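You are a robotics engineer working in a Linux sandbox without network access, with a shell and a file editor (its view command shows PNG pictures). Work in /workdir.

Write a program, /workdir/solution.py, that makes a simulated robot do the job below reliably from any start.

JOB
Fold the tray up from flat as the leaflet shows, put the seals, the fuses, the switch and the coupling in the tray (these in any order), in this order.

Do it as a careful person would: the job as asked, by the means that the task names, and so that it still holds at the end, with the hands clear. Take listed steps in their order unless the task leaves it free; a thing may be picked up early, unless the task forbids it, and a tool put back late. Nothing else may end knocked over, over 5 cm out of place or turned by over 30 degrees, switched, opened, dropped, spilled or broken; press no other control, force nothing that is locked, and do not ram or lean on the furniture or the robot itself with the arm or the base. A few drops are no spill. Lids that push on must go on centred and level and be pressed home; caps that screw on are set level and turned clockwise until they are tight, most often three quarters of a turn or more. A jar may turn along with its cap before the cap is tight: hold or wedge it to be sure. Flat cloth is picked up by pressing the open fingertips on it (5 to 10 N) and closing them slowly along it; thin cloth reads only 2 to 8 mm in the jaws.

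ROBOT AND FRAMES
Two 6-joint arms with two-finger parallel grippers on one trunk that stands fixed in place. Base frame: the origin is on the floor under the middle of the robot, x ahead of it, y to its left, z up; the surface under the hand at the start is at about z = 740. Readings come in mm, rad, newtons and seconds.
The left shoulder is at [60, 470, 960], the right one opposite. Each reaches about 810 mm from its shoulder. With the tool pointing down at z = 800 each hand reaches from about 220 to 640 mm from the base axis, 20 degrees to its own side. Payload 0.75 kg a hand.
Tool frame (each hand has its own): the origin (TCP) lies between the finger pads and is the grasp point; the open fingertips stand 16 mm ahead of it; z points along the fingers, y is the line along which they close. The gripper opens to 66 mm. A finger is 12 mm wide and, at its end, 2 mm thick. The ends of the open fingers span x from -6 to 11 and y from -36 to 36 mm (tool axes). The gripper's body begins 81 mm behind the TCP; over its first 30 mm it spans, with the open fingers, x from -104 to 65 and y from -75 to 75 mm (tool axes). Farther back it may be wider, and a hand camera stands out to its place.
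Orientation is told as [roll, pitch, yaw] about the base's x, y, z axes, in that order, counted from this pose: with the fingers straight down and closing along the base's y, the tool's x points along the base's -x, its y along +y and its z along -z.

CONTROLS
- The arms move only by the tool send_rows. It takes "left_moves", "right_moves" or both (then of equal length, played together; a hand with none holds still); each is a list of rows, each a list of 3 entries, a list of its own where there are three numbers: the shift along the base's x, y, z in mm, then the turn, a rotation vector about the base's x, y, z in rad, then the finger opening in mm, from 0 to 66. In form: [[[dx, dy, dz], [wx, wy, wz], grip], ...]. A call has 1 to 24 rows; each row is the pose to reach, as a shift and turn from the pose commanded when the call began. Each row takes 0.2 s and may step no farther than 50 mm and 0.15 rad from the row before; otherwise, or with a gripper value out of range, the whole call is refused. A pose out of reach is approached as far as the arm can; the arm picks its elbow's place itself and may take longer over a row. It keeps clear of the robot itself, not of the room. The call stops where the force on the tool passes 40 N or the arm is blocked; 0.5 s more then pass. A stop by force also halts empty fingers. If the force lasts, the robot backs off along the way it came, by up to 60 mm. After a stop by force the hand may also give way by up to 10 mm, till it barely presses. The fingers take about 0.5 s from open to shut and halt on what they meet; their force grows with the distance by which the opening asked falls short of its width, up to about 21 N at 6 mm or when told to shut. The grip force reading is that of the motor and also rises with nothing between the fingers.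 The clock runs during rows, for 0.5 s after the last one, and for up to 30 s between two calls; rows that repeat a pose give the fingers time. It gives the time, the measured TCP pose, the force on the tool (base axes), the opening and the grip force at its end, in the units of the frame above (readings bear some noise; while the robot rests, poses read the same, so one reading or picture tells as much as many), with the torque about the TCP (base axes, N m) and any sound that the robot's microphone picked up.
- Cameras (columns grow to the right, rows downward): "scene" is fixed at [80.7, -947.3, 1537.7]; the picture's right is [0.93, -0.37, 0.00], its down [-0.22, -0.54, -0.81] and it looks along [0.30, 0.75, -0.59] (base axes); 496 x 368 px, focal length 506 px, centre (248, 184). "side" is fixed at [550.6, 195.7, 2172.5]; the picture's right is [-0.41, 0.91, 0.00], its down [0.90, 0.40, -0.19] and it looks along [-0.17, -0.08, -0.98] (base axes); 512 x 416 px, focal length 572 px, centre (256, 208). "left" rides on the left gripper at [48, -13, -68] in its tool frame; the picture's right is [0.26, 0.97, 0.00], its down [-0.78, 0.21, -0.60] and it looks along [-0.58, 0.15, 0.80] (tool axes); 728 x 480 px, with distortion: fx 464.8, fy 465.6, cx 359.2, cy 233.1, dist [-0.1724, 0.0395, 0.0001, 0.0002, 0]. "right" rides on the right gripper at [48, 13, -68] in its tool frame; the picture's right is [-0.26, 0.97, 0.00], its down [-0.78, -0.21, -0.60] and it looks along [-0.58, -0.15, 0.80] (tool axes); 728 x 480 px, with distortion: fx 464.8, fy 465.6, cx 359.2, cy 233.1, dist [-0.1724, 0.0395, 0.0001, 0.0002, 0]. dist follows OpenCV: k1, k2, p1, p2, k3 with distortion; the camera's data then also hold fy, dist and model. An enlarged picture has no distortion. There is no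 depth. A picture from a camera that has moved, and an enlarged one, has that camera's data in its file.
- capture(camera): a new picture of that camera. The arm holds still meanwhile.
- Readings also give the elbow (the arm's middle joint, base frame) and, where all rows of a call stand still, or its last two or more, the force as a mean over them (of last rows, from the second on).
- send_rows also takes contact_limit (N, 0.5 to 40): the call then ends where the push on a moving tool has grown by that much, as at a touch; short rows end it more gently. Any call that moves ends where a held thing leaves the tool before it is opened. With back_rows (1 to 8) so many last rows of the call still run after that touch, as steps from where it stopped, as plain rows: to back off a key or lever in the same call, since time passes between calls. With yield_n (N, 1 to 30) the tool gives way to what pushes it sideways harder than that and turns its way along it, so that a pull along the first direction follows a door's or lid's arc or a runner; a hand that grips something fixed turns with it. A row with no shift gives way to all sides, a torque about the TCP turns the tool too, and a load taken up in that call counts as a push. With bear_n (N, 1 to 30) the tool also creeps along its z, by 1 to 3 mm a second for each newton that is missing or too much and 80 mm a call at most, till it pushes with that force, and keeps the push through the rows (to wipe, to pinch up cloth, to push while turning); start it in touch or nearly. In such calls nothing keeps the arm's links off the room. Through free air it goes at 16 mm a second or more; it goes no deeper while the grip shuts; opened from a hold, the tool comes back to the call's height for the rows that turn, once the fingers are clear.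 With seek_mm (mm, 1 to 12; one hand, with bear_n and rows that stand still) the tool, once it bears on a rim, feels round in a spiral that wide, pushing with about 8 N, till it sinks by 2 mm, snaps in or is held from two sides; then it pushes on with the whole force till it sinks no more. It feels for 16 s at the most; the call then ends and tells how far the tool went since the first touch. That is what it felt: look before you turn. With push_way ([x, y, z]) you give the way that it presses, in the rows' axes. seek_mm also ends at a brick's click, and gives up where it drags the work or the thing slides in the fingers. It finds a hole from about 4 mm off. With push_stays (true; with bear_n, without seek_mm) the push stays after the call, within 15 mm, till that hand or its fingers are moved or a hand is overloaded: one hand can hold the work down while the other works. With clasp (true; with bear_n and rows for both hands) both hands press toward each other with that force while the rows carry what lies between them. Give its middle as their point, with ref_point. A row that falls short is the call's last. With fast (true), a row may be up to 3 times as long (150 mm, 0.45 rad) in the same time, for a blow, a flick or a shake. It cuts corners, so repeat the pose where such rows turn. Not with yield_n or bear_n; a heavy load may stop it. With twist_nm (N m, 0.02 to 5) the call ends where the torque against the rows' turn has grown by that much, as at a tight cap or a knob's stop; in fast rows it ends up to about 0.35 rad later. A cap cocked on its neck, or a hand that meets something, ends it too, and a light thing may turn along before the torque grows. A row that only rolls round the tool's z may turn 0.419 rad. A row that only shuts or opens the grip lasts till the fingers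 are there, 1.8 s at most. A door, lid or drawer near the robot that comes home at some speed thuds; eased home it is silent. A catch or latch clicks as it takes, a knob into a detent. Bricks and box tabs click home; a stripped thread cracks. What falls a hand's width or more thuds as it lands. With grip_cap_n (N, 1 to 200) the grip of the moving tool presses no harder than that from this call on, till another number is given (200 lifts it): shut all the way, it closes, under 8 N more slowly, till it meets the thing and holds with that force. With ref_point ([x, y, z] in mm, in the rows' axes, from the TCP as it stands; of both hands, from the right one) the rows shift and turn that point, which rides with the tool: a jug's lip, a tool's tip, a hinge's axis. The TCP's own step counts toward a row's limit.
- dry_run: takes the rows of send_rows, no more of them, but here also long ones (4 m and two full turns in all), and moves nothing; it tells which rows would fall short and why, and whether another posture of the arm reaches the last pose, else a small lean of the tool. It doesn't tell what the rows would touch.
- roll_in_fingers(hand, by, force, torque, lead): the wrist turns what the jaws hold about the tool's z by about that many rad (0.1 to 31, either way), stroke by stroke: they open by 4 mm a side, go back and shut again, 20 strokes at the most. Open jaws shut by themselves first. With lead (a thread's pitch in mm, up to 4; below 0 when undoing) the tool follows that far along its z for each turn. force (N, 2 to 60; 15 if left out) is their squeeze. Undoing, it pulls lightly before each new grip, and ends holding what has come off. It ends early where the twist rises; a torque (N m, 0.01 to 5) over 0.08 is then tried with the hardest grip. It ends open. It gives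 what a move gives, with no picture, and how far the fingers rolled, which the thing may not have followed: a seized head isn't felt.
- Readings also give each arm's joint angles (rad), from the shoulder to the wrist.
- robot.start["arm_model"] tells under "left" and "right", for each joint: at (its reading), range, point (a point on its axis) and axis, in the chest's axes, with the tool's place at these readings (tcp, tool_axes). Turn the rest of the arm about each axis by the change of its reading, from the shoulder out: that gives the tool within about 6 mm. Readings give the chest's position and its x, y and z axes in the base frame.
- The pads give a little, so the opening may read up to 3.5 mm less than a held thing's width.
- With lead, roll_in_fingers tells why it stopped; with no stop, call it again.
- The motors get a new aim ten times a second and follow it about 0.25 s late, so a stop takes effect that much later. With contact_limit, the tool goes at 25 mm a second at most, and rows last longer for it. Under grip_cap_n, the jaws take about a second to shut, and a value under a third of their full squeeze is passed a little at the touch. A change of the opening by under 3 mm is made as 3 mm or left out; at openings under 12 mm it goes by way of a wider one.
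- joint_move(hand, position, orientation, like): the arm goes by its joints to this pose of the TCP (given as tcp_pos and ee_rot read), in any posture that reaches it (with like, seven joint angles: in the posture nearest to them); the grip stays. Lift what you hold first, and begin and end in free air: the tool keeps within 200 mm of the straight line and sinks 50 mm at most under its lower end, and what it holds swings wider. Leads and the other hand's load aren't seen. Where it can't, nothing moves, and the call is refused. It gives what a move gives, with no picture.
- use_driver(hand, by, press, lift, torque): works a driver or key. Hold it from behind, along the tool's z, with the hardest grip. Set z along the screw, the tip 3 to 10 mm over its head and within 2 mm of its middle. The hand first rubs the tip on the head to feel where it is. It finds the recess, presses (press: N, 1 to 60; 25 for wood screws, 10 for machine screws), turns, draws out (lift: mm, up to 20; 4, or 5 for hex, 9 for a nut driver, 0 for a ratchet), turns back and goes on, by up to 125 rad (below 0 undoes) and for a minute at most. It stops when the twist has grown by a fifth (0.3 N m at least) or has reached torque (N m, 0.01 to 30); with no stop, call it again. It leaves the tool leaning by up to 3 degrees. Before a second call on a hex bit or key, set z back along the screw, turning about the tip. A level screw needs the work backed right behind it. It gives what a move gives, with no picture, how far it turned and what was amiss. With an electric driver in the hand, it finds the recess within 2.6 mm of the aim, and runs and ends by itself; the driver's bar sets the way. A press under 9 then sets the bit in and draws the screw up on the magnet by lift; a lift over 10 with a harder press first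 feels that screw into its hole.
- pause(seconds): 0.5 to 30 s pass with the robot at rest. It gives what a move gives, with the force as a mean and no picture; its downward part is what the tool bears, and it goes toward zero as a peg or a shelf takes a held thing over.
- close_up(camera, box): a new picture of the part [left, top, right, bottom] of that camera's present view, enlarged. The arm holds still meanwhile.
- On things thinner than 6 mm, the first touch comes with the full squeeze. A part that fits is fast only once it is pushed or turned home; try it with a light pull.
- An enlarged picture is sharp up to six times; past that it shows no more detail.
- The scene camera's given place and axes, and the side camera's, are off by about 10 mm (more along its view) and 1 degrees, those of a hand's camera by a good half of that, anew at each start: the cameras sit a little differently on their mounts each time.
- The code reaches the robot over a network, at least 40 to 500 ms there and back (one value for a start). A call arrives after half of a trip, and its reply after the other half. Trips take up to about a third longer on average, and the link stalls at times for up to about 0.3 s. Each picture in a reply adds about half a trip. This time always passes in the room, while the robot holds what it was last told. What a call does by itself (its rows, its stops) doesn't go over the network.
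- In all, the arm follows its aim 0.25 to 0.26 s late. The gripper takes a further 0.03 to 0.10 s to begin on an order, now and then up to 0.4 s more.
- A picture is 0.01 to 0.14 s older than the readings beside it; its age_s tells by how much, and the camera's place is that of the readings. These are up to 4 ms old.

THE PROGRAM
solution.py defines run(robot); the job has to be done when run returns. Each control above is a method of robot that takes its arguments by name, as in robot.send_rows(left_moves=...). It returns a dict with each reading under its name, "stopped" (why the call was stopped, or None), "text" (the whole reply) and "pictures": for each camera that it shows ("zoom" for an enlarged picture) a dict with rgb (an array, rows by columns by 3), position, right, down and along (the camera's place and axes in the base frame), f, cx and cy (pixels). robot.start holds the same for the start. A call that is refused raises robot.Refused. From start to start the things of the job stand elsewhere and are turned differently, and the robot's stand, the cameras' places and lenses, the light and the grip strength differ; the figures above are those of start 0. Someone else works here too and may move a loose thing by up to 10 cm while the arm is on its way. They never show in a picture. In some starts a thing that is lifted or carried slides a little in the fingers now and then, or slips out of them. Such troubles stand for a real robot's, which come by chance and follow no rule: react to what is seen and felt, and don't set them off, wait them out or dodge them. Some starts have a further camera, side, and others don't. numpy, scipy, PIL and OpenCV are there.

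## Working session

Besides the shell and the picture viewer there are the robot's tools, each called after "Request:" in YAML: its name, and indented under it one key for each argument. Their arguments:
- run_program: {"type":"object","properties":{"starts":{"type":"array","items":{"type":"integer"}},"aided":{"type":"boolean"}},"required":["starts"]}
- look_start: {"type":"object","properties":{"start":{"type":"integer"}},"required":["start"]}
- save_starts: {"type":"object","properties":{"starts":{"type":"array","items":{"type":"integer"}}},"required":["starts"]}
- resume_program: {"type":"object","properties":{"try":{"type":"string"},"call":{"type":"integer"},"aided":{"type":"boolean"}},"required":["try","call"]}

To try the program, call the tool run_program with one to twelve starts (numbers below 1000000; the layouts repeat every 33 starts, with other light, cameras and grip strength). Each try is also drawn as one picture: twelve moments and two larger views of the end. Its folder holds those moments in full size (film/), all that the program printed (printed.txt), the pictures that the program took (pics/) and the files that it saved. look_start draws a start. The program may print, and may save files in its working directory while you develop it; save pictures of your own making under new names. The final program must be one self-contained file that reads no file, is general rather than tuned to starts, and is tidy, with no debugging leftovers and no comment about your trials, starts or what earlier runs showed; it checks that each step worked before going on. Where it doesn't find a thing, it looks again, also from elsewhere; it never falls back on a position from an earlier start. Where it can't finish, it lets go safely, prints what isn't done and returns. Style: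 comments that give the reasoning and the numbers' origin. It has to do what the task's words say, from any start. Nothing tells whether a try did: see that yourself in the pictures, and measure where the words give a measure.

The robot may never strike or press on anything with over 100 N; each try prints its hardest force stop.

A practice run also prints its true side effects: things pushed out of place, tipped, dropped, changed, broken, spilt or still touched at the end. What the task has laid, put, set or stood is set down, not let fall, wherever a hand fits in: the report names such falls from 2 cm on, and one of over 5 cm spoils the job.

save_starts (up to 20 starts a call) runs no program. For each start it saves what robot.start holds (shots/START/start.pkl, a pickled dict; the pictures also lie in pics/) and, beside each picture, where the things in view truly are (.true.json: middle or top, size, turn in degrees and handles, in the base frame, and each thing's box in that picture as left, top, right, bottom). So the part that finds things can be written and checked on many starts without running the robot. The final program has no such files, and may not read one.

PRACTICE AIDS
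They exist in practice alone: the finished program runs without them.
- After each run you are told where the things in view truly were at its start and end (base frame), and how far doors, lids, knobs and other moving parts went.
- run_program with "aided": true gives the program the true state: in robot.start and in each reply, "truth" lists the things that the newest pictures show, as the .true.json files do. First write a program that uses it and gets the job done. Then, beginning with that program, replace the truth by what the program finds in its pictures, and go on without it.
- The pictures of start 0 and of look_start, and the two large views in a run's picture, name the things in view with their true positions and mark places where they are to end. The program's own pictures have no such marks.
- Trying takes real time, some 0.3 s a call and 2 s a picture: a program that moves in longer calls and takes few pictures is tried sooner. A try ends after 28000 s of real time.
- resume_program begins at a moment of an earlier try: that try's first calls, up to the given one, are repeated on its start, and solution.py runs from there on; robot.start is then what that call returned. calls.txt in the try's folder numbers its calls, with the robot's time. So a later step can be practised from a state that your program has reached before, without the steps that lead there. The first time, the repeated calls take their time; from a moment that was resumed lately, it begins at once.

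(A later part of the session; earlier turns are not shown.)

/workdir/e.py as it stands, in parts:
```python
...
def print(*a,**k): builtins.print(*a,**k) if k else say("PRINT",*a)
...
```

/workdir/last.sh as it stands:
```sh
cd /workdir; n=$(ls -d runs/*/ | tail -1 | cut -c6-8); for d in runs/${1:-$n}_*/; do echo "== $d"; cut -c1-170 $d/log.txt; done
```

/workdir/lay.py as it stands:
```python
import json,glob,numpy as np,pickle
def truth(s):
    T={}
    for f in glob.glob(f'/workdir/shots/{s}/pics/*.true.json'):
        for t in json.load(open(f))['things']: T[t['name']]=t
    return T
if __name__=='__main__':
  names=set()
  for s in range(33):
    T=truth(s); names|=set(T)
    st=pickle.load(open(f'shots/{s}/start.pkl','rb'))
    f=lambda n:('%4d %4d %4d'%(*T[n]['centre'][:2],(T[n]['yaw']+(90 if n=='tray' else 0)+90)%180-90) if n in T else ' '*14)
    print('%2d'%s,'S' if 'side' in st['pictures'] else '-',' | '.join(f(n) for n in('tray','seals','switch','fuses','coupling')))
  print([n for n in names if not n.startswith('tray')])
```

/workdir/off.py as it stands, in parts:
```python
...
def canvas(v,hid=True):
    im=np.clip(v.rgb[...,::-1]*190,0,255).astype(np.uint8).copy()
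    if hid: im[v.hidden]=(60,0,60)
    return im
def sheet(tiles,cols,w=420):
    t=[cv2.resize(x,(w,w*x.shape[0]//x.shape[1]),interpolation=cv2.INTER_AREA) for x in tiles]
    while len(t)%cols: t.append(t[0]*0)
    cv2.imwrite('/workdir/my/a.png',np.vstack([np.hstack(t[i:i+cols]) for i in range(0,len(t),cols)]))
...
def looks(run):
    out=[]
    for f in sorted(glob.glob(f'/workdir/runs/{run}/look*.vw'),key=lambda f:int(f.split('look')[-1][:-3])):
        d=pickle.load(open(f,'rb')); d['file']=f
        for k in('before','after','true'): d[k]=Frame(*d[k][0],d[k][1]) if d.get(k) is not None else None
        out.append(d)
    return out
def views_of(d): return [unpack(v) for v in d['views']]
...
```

Request:
run_program:
  starts: [61,53,64]
  aided: true

```text
start 61: the program ran to its end; ended at 1438 s after 527 calls; force stops 1, the hardest at 40 N; side effects: none; picture: runs/054_start61/film.png
truly, at the start (base frame, mm): tray middle [336.0, 2.0, 741.0], turned -93.0 degrees; seals middle [235.0, 368.0, 751.0], turned 68.0 degrees; tray inside top [340.0, 1.0, 743.0], turned -93.0 degrees; fuses middle [249.0, -272.0, 750.0], turned 147.0 degrees; switch middle [467.0, 201.0, 752.0], turned -29.0 degrees; coupling middle [213.0, -202.0, 755.0], turned -114.0 degrees; tray right outer wall middle [328.0, -133.0, 741.0], turned to 0.0 degrees (shut 90.0, open 0.0); tray right wall top middle [326.0, -163.0, 741.0], turned to 0.0 degrees (shut 90.0, open 0.0); tray right inner wall middle [325.0, -192.0, 741.0], turned to 0.0 degrees (shut 90.0, open 0.0); tray right back ear middle [420.0, -138.0, 741.0], turned to 0.0 degrees (shut 90.0, open 0.0); tray right front ear middle [237.0, -127.0, 741.0], turned to 0.0 degrees (shut 90.0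, open 0.0); tray back wall middle [429.0, -4.0, 741.0], turned to 0.0 degrees (shut 90.0, open 0.0); tray front wall middle [243.0, 7.0, 741.0], turned to 0.0 degrees (shut 90.0, open 0.0); tray left inner wall middle [347.0, 195.0, 741.0], turned to 0.0 degrees (shut 90.0, open 0.0); tray left wall top middle [345.0, 166.0, 741.0], turned to 0.0 degrees (shut 90.0, open 0.0); tray left outer wall middle [344.0, 136.0, 741.0], turned to 0.0 degrees (shut 90.0, open 0.0)
truly, at the end (base frame, mm): tray middle [341.0, -8.0, 741.0], turned -82.0 degrees; seals middle [339.0, 38.0, 754.0], turned 8.0 degrees; tray inside top [345.0, -8.0, 743.0], turned -82.0 degrees; fuses middle [372.0, -59.0, 753.0], turned -171.0 degrees; switch middle [371.0, -10.0, 755.0], turned 9.0 degrees; coupling middle [319.0, -68.0, 758.0], turned -107.0 degrees; tray right wall top middle [357.0, -112.0, 795.0], turned to 79.7 degrees (shut 90.0, open 0.0); tray right front ear middle [320.0, -118.0, 767.0], turned to 89.6 degrees (shut 90.0, open 0.0); tray right outer wall middle [357.0, -116.0, 768.0], turned to 89.6 degrees (shut 90.0, open 0.0); tray left wall top middle [326.0, 96.0, 795.0], turned to 78.8 degrees (shut 90.0, open 0.0); tray right inner wall middle [356.0, -109.0, 770.0], turned to 99.4 degrees (shut 90.0, open 0.0); tray left outer wall middle [326.0, 99.0, 768.0], turned to 89.6 degrees (shut 90.0, open 0.0); tray right back ear middle [394.0, -107.0, 767.0], turned to 89.6 degrees (shut 90.0, open 0.0); tray left back ear middle [363.0, 101.0, 767.0], turned to 89.6 degrees (shut 90.0, open 0.0); tray left inner wall middle [327.0, 92.0, 770.0], turned to 100.3 degrees (shut 90.0, open 0.0); tray left front ear middle [289.0, 90.0, 767.0], turned to 89.6 degrees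 (shut 90.0, open 0.0)
truly, parts that move: tray right outer wall turns from 90 (shut) to 0 (open) degrees: 0 at the start, 0 to 90.5 on the way, 89.6 at the end; tray right wall top turns from 90 (shut) to 0 (open) degrees: 0 at the start, -1.1 to 90.3 on the way, 79.7 at the end; tray right inner wall turns from 90 (shut) to 0 (open) degrees: 0 at the start, -1.3 to 107.7 on the way, 99.4 at the end; tray right back ear turns from 90 (shut) to 0 (open) degrees: 0 at the start, -55.3 to 147.7 on the way, 89.6 at the end; tray right front ear turns from 90 (shut) to 0 (open) degrees: 0 at the start, -77.3 to 152.4 on the way, 89.6 at the end; tray back wall turns from 90 (shut) to 0 (open) degrees: 0 at the start, -0.9 to 154.6 on the way, 89.2 at the end; tray front wall turns from 90 (shut) to 0 (open) degrees: 0 at the start, 0 to 160.8 on the way, 89.2 at the end; tray left inner wall turns from 90 (shut) to 0 (open) degrees: 0 at the start, 0 to 110.3 on the way, 100.3 at the end

start 53: the program ran to its end; ended at 1255 s after 533 calls; force stops 0; side effects: none; picture: runs/054_start53/film.png
truly, at the start (base frame, mm): tray middle [378.0, -35.0, 741.0], turned -125.0 degrees; seals middle [376.0, 270.0, 751.0], turned -26.0 degrees; tray inside top [381.0, -38.0, 743.0], turned -125.0 degrees; fuses middle [510.0, -322.0, 750.0], turned -165.0 degrees; switch middle [509.0, 271.0, 752.0], turned 18.0 degrees; coupling middle [301.0, -320.0, 755.0], turned 30.0 degrees; tray right back ear middle [376.0, -198.0, 741.0], turned to 0.0 degrees (shut 90.0, open 0.0); tray right wall top middle [283.0, -170.0, 741.0], turned to 0.0 degrees (shut 90.0, open 0.0); tray right outer wall middle [300.0, -146.0, 741.0], turned to 0.0 degrees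 (shut 90.0, open 0.0); tray left front ear middle [380.0, 128.0, 741.0], turned to 0.0 degrees (shut 90.0, open 0.0); tray right inner wall middle [266.0, -194.0, 741.0], turned to 0.0 degrees (shut 90.0, open 0.0); tray front wall middle [302.0, 18.0, 741.0], turned to 0.0 degrees (shut 90.0, open 0.0); tray back wall middle [454.0, -89.0, 741.0], turned to 0.0 degrees (shut 90.0, open 0.0); tray left outer wall middle [456.0, 75.0, 741.0], turned to 0.0 degrees (shut 90.0, open 0.0); tray left wall top middle [473.0, 100.0, 741.0], turned to 0.0 degrees (shut 90.0, open 0.0); tray right front ear middle [226.0, -92.0, 741.0], turned to 0.0 degrees (shut 90.0, open 0.0)
truly, at the end (base frame, mm): tray middle [385.0, 9.0, 741.0], turned -88.0 degrees; seals middle [384.0, 56.0, 754.0], turned 2.0 degrees; tray inside top [389.0, 9.0, 743.0], turned -88.0 degrees; fuses middle [412.0, -45.0, 753.0], turned -178.0 degrees; switch middle [390.0, 4.0, 755.0], turned 3.0 degrees; coupling middle [358.0, -47.0, 758.0], turned 32.0 degrees; tray left wall top middle [381.0, 114.0, 795.0], turned to 78.0 degrees (shut 90.0, open 0.0); tray left front ear middle [344.0, 113.0, 767.0], turned to 89.6 degrees (shut 90.0, open 0.0); tray left outer wall middle [381.0, 117.0, 768.0], turned to 89.6 degrees (shut 90.0, open 0.0); tray right wall top middle [389.0, -96.0, 795.0], turned to 79.5 degrees (shut 90.0, open 0.0); tray left inner wall middle [382.0, 110.0, 770.0], turned to 101.0 degrees (shut 90.0, open 0.0); tray right front ear middle [352.0, -98.0, 767.0], turned to 89.6 degrees (shut 90.0, open 0.0); tray right outer wall middle [389.0, -100.0, 768.0], turned to 89.6 degrees (shut 90.0, open 0.0); tray left back ear middle [419.0, 115.0, 767.0], turned to 89.6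 degrees (shut 90.0, open 0.0); tray right inner wall middle [389.0, -93.0, 770.0], turned to 99.6 degrees (shut 90.0, open 0.0); tray right back ear middle [426.0, -95.0, 767.0], turned to 89.6 degrees (shut 90.0, open 0.0)
truly, parts that move: tray right back ear turns from 90 (shut) to 0 (open) degrees: 0 at the start, -65.6 to 151.1 on the way, 89.6 at the end; tray right wall top turns from 90 (shut) to 0 (open) degrees: 0 at the start, -0.4 to 79.6 on the way, 79.5 at the end; tray right outer wall turns from 90 (shut) to 0 (open) degrees: 0 at the start, 0 to 90.5 on the way, 89.6 at the end; tray left front ear turns from 90 (shut) to 0 (open) degrees: 0 at the start, -76.5 to 151.9 on the way, 89.6 at the end; tray right inner wall turns from 90 (shut) to 0 (open) degrees: 0 at the start, -0.5 to 108 on the way, 99.6 at the end; tray front wall turns from 90 (shut) to 0 (open) degrees: 0 at the start, -0.3 to 160.7 on the way, 89.2 at the end; tray back wall turns from 90 (shut) to 0 (open) degrees: 0 at the start, 0 to 157.1 on the way, 89.2 at the end; tray left outer wall turns from 90 (shut) to 0 (open) degrees: 0 at the start, 0 to 91.1 on the way, 89.6 at the end

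start 64: the program ran to its end; ended at 447 s after 207 calls; force stops 0; side effects: spares on the floor; spares right inner is still touched; picture: runs/054_start64/film.png
truly, at the start (base frame, mm): tray middle [467.0, -146.0, 741.0], turned -62.0 degrees; seals middle [455.0, 216.0, 751.0], turned 142.0 degrees; tray inside top [470.0, -145.0, 743.0], turned -62.0 degrees; fuses middle [512.0, -468.0, 750.0], turned -54.0 degrees; switch middle [341.0, 193.0, 752.0], turned -96.0 degrees; coupling middle [305.0, -204.0, 755.0], turned 137.0 degrees; tray front wall middle [385.0, -191.0, 741.0], turned to 0.0 degrees (shut 90.0, open 0.0); tray left inner wall middle [374.0, 25.0, 741.0], turned to 0.0 degrees (shut 90.0, open 0.0); tray right front ear middle [450.0, -308.0, 741.0], turned to 0.0 degrees (shut 90.0, open 0.0); tray left wall top middle [388.0, -1.0, 741.0], turned to 0.0 degrees (shut 90.0, open 0.0); tray left front ear middle [322.0, -72.0, 741.0], turned to 0.0 degrees (shut 90.0, open 0.0); tray left outer wall middle [403.0, -28.0, 741.0], turned to 0.0 degrees (shut 90.0, open 0.0); tray right outer wall middle [531.0, -265.0, 741.0], turned to 0.0 degrees (shut 90.0, open 0.0); tray right wall top middle [545.0, -292.0, 741.0], turned to 0.0 degrees (shut 90.0, open 0.0); tray right inner wall middle [559.0, -317.0, 741.0], turned to 0.0 degrees (shut 90.0, open 0.0); tray left back ear middle [484.0, 16.0, 741.0], turned to 0.0 degrees (shut 90.0, open 0.0)
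truly, at the end (base frame, mm): tray middle [259.0, -197.0, 69.0], turned 147.0 degrees; seals middle [504.0, 391.0, 751.0], turned -180.0 degrees; tray inside top [257.0, -200.0, 70.0], turned 147.0 degrees; fuses middle [512.0, -468.0, 750.0], turned -54.0 degrees; switch middle [293.0, 344.0, 752.0], turned 179.0 degrees; coupling middle [295.0, -287.0, 755.0], turned 137.0 degrees
truly, parts that move: tray front wall turns from 90 (shut) to 0 (open) degrees: 0 at the start, -0.7 to 3.1 on the way, -0.7 at the end; tray left inner wall turns from 90 (shut) to 0 (open) degrees: 0 at the start, 0 to 0 on the way, 0 at the end; tray right front ear turns from 90 (shut) to 0 (open) degrees: 0 at the start, 0 to 34.4 on the way, 4.6 at the end; tray left wall top turns from 90 (shut) to 0 (open) degrees: 0 at the start, 0 to 0.5 on the way, 0.5 at the end; tray left front ear turns from 90 (shut) to 0 (open) degrees: 0 at the start, -0.1 to 0 on the way, -0.1 at the end; tray left outer wall turns from 90 (shut) to 0 (open) degrees: 0 at the start, -0.1 to 2.7 on the way, -0.1 at the end; tray right outer wall turns from 90 (shut) to 0 (open) degrees: 0 at the start, -1 to 2.5 on the way, -0.8 at the end; tray right wall top turns from 90 (shut) to 0 (open) degrees: 0 at the start, 0 to 0.1 on the way, 0.1 at the end
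```

```bash
cd /workdir; sh last.sh
```

```text
== runs/054_start53/
   overview 0
cal 10 worst 0.24 1.4 err 1.6
  gauge [ 0.4 -2.2 -0. ]
blank 378.4 -37.2 -35.5  leaflet [593. -15.] 17 spots 372 place 390
40 move seals [380. 267. 740.] -> True [285. 360. 740.]
57 lift an ear l 20
    378 -39 -35 e-+=12 | 0.98 
74 slide the tray within reach l 20
    391 1 1  | 0.98 
91 lift a long wall l 8
    397 2 3 w+=19 | 0.98 
117 stand a long wall up l 4
    397 3 3 w+=87 e++=-30 e+-=-30 | 0.97 
140 lift a long wall l 1
    398 4 3 w-=19 | 0.98 
164 stand a long wall up r 4
    399 4 3 w-=85 e-+=-36 e--=-36 | 0.97 
183 turn an ear in l 8
    400 5 3 e++=82 | 0.97 
210 turn an ear in l -6
    400 6 3 e-+=82 | 0.97 
238 turn an ear in r 3
    399 5 2 w+=80 e+-=80 | 0.97 
268 turn an ear in r -8
    399 5 2 e--=85 | 0.97 
295 lift an end wall r -6
    391 5 2 o+=14 w-=86 | 0.97 
322 roll an end wall over the ears l 8
    388 9 2 o+=89 t+=79 i+=100 e++=90 e-+=90 | 0.97 
347 roll an end wall over the ears l 8
    387 10 2 o+=86 t+=79 i+=100 | 0.96 
373 roll an end wall over the ears l 5
   !! call 389 heard: click, click
    388 10 2 t+=79 i+=100 | 0.95 
398 lift an end wall l -9
    387 7 2 o-=14 | 0.94 
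427 roll an end wall over the ears r 6
   !! call 441 heard: click, click
    386 7 2 e+-=90 o-=89 t-=79 i-=100 e--=90 | 0.95 
449 move switch [512. 268. 740.] -> True [389.   0. 743.]
    386 7 2  | 0.87 
468 move seals [285. 360. 740.] -> True [388.  52. 743.]
    386 7 2  | 0.73 
491 move fuses [ 507. -323.  740.] -> True [413. -46. 743.]
    386 7 2  | 0.64 
514 move coupling [ 299. -321.  740.] -> True [359. -48. 743.]
    386 7 2  | 0.59 
undone [] calls 533 t 1254 real 1350
== runs/054_start61/
   overview 0
cal 10 worst 0.25 1.1 err 1.5
  gauge [ 0.8 -4.6 -0. ]
blank 336.8 -2.6 -3.9  leaflet [517. -80.] -14 spots 460 place 382
41 move switch [472. 191. 740.] -> True [525. 375. 740.]
59 lift an ear l 14
    337 -3 -4 e++=12 | 0.98 
75 slide the tray within reach l 20
    382 -1 0  | 0.98 
93 lift a long wall l 10
    381 -2 0 w-=20 | 0.97 
119 stand a long wall up l -1
   force call 127 37 26
   force call 128 33 27
    381 -2 0 w-=87 e-+=-36 e--=-38 | 0.97 
138 lift a long wall l 2
    381 0 -0 w+=20 | 0.97 
164 stand a long wall up l 4
   force call 172 24 34
   !! STOP call 173 send_rows stopped in row 1 (right hand): the force on the tool passed its limit at 40 N (the readings are from after the stop); the commanded pose is 
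PRINT While trying to stand a long wall up: stopped in row 1 (right hand): the force on the tool passed its limit at 40 N (the readings are from after the stop); the comm
    354 -6 9 w+=65 e++=7 | 0.97 
184 stand a long wall up r 1
    353 -7 9 w+=89 e++=-27 e+-=-25 | 0.97 
205 turn an ear in l 6
    353 -8 9 e++=84 | 0.97 
234 turn an ear in l -1
    353 -8 9 e-+=82 | 0.97 
259 turn an ear in r 7
    353 -8 8 w+=84 e+-=80 | 0.97 
291 turn an ear in r -9
    353 -9 8 e--=87 | 0.97 
321 lift an end wall r -4
    346 -8 8 o+=15 w-=88 | 0.97 
346 roll an end wall over the ears l 8
   !! call 362 heard: click, click
    342 -7 8 o+=87 t+=79 i+=100 e++=90 e-+=90 | 0.96 
370 lift an end wall l -9
    340 -8 8 o-=13 | 0.95 
399 roll an end wall over the ears r 5
    337 -13 8 e+-=90 o-=90 t-=79 i-=100 e--=90 | 0.96 
424 roll an end wall over the ears r 6
   !! call 437 heard: click, click
    337 -13 8 t-=79 i-=100 | 0.95 
446 move switch [525. 375. 740.] -> True [341. -19. 743.]
    342 -12 8  | 0.88 
467 move seals [241. 364. 740.] -> True [339.  33. 743.]
    342 -12 8  | 0.75 
486 move fuses [ 247. -274.  740.] -> True [374. -62. 743.]
    342 -12 8  | 0.67 
505 move coupling [ 212. -204.  740.] -> True [321. -70. 743.]
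    342 -12 8  | 0.62 
undone [] calls 527 t 1437 real 1519
== runs/054_start64/
   overview 0
cal 9 worst 0.23 1.1 err 1.8
  gauge [-8.1  1.6  0. ]
blank 458.9 -144.4 28.3  leaflet [ 671. -210.] -12 spots 324 place 400
37 move seals [447. 215. 740.] -> True [495. 390. 740.]
53 move coupling [ 296. -204.  740.] -> True [ 285. -285.  740.]
68 move switch [334. 191. 740.] -> True [285. 345. 740.]
83 lift an ear r 20
    459 -144 28 e--=14 | 0.98 
99 slide the tray within reach r 20
    406 -1 -0  | 0.98 
113 lift a long wall r 6
   !! call 136 heard: thud, thud
    277 128 -30 w+=105 e+-=16 e-+=-20 | 0.00 err 27.7 322.4 -87.3 w+ true 20 e+- true 0 e-+ true -0
   overview 0
    19 128 30 w+=105 e++=-12 | 0.00 err -230.3 323.4 -27.3 w+ true 20 e++ true 0
   overview 1
    -161 566 122  | 0.00 err -411.3 761.4 64.7 w+ true 20
   overview 0
    -119 176 34 w+=105 | 0.00 err -370.3 372.4 -23.3 w+ true 20
   overview 1
FAILED the tray isn't in sight
undone ['fold the tray', 'put the switch in the tray', 'put the seals in the tray', 'put the fuses in the tray', 'put the coupling in the tray'] calls 207 t 447 real 503
```

```bash
cd /workdir; sed -n '112,140p' runs/054_start64/calls.txt | awk '{printf "%s:%s:%s ",$1,$2,substr($4,1,4)}'; echo; ls runs/054_start64/film runs/054_start64/*.pk runs/054_start64/look*| tr '\n' ' '; cat > d7.py <<'E'
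from off import *
L=looks('054_start64'); T=[]
for i in(1,2):
    for v in views_of(L[i]): T.append(canvas(v,False))
sheet(T,2,560)
E
python3 d7.py
```

```text
112:250.9:capt 113:254.4:send 114:262.2:send 115:263.5:send 116:264.5:send 117:265.5:send 118:266.8:send 119:268.6:send 120:269.6:send 121:270.6:send 122:273.5:send 123:274.8:send 124:279.5:send 125:281.5:send 126:283.3:send 127:288.9:send 128:292.1:send 129:293.8:send 130:295.4:send 131:298.7:send 132:300.3:send 133:302.1:send 134:306.8:send 135:311.1:send 136:314.1:send 137:314.4:capt 138:314.9:capt 139:318.2:send 140:322.1:send 
runs/054_start64/ck113.pk runs/054_start64/ck37.pk runs/054_start64/ck99.pk runs/054_start64/look113.vw runs/054_start64/look139.vw runs/054_start64/look157.vw runs/054_start64/look175.vw runs/054_start64/look193.vw runs/054_start64/look99.vw  runs/054_start64/film: 00_0s.png 01_26s.png 02_45s.png 03_74s.png 04_107s.png 05_129s.png 06_162s.png 07_196s.png 08_247s.png 09_311s.png 10_370s.png 11_447s.png 
```

View /workdir/runs/054_start64/film.png

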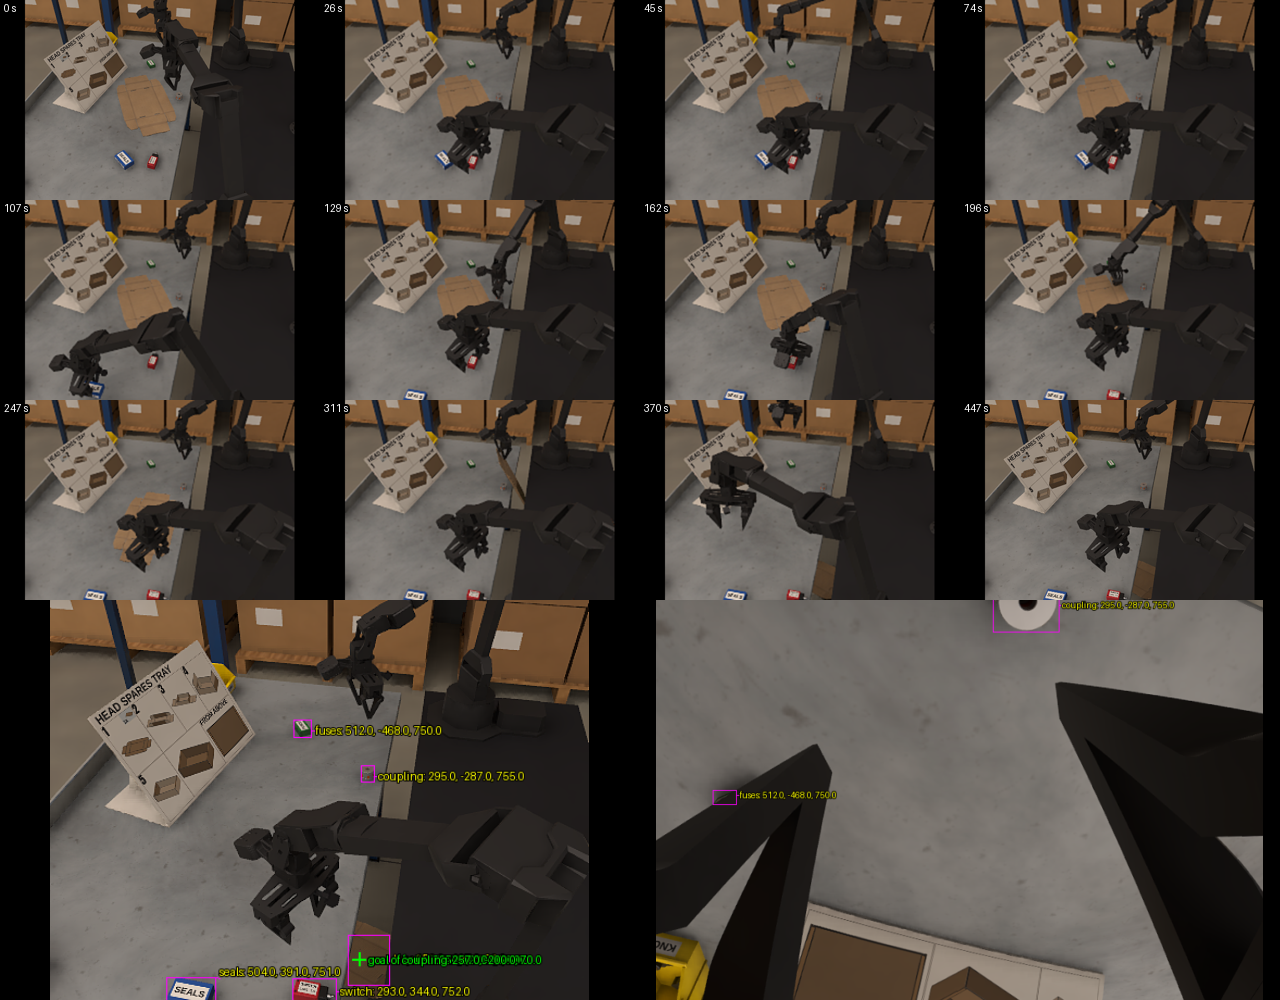

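```bash
cd /workdir; python3 - <<'E'
import cv2,numpy as np
a=cv2.imread('runs/054_start64/film/09_311s.png'); print(a.shape)
h,w=a.shape[:2]
b=cv2.resize(a[:int(h*.62),int(w*.45):int(w*.85)],None,fx=2.6,fy=2.6,interpolation=cv2.INTER_CUBIC); b=np.clip(b*1.7,0,255).astype(np.uint8)
c=cv2.imread('my/a.png'); c=cv2.resize(c[:c.shape[0]//2],None,fx=.8,fy=.8)
H=max(b.shape[0],c.shape[0]); pad=lambda x:np.pad(x,((0,H-x.shape[0]),(0,0),(0,0)))
cv2.imwrite('my/b.png',np.hstack([pad(b),pad(c)]))
E
```

```text
(400, 640, 3)
```

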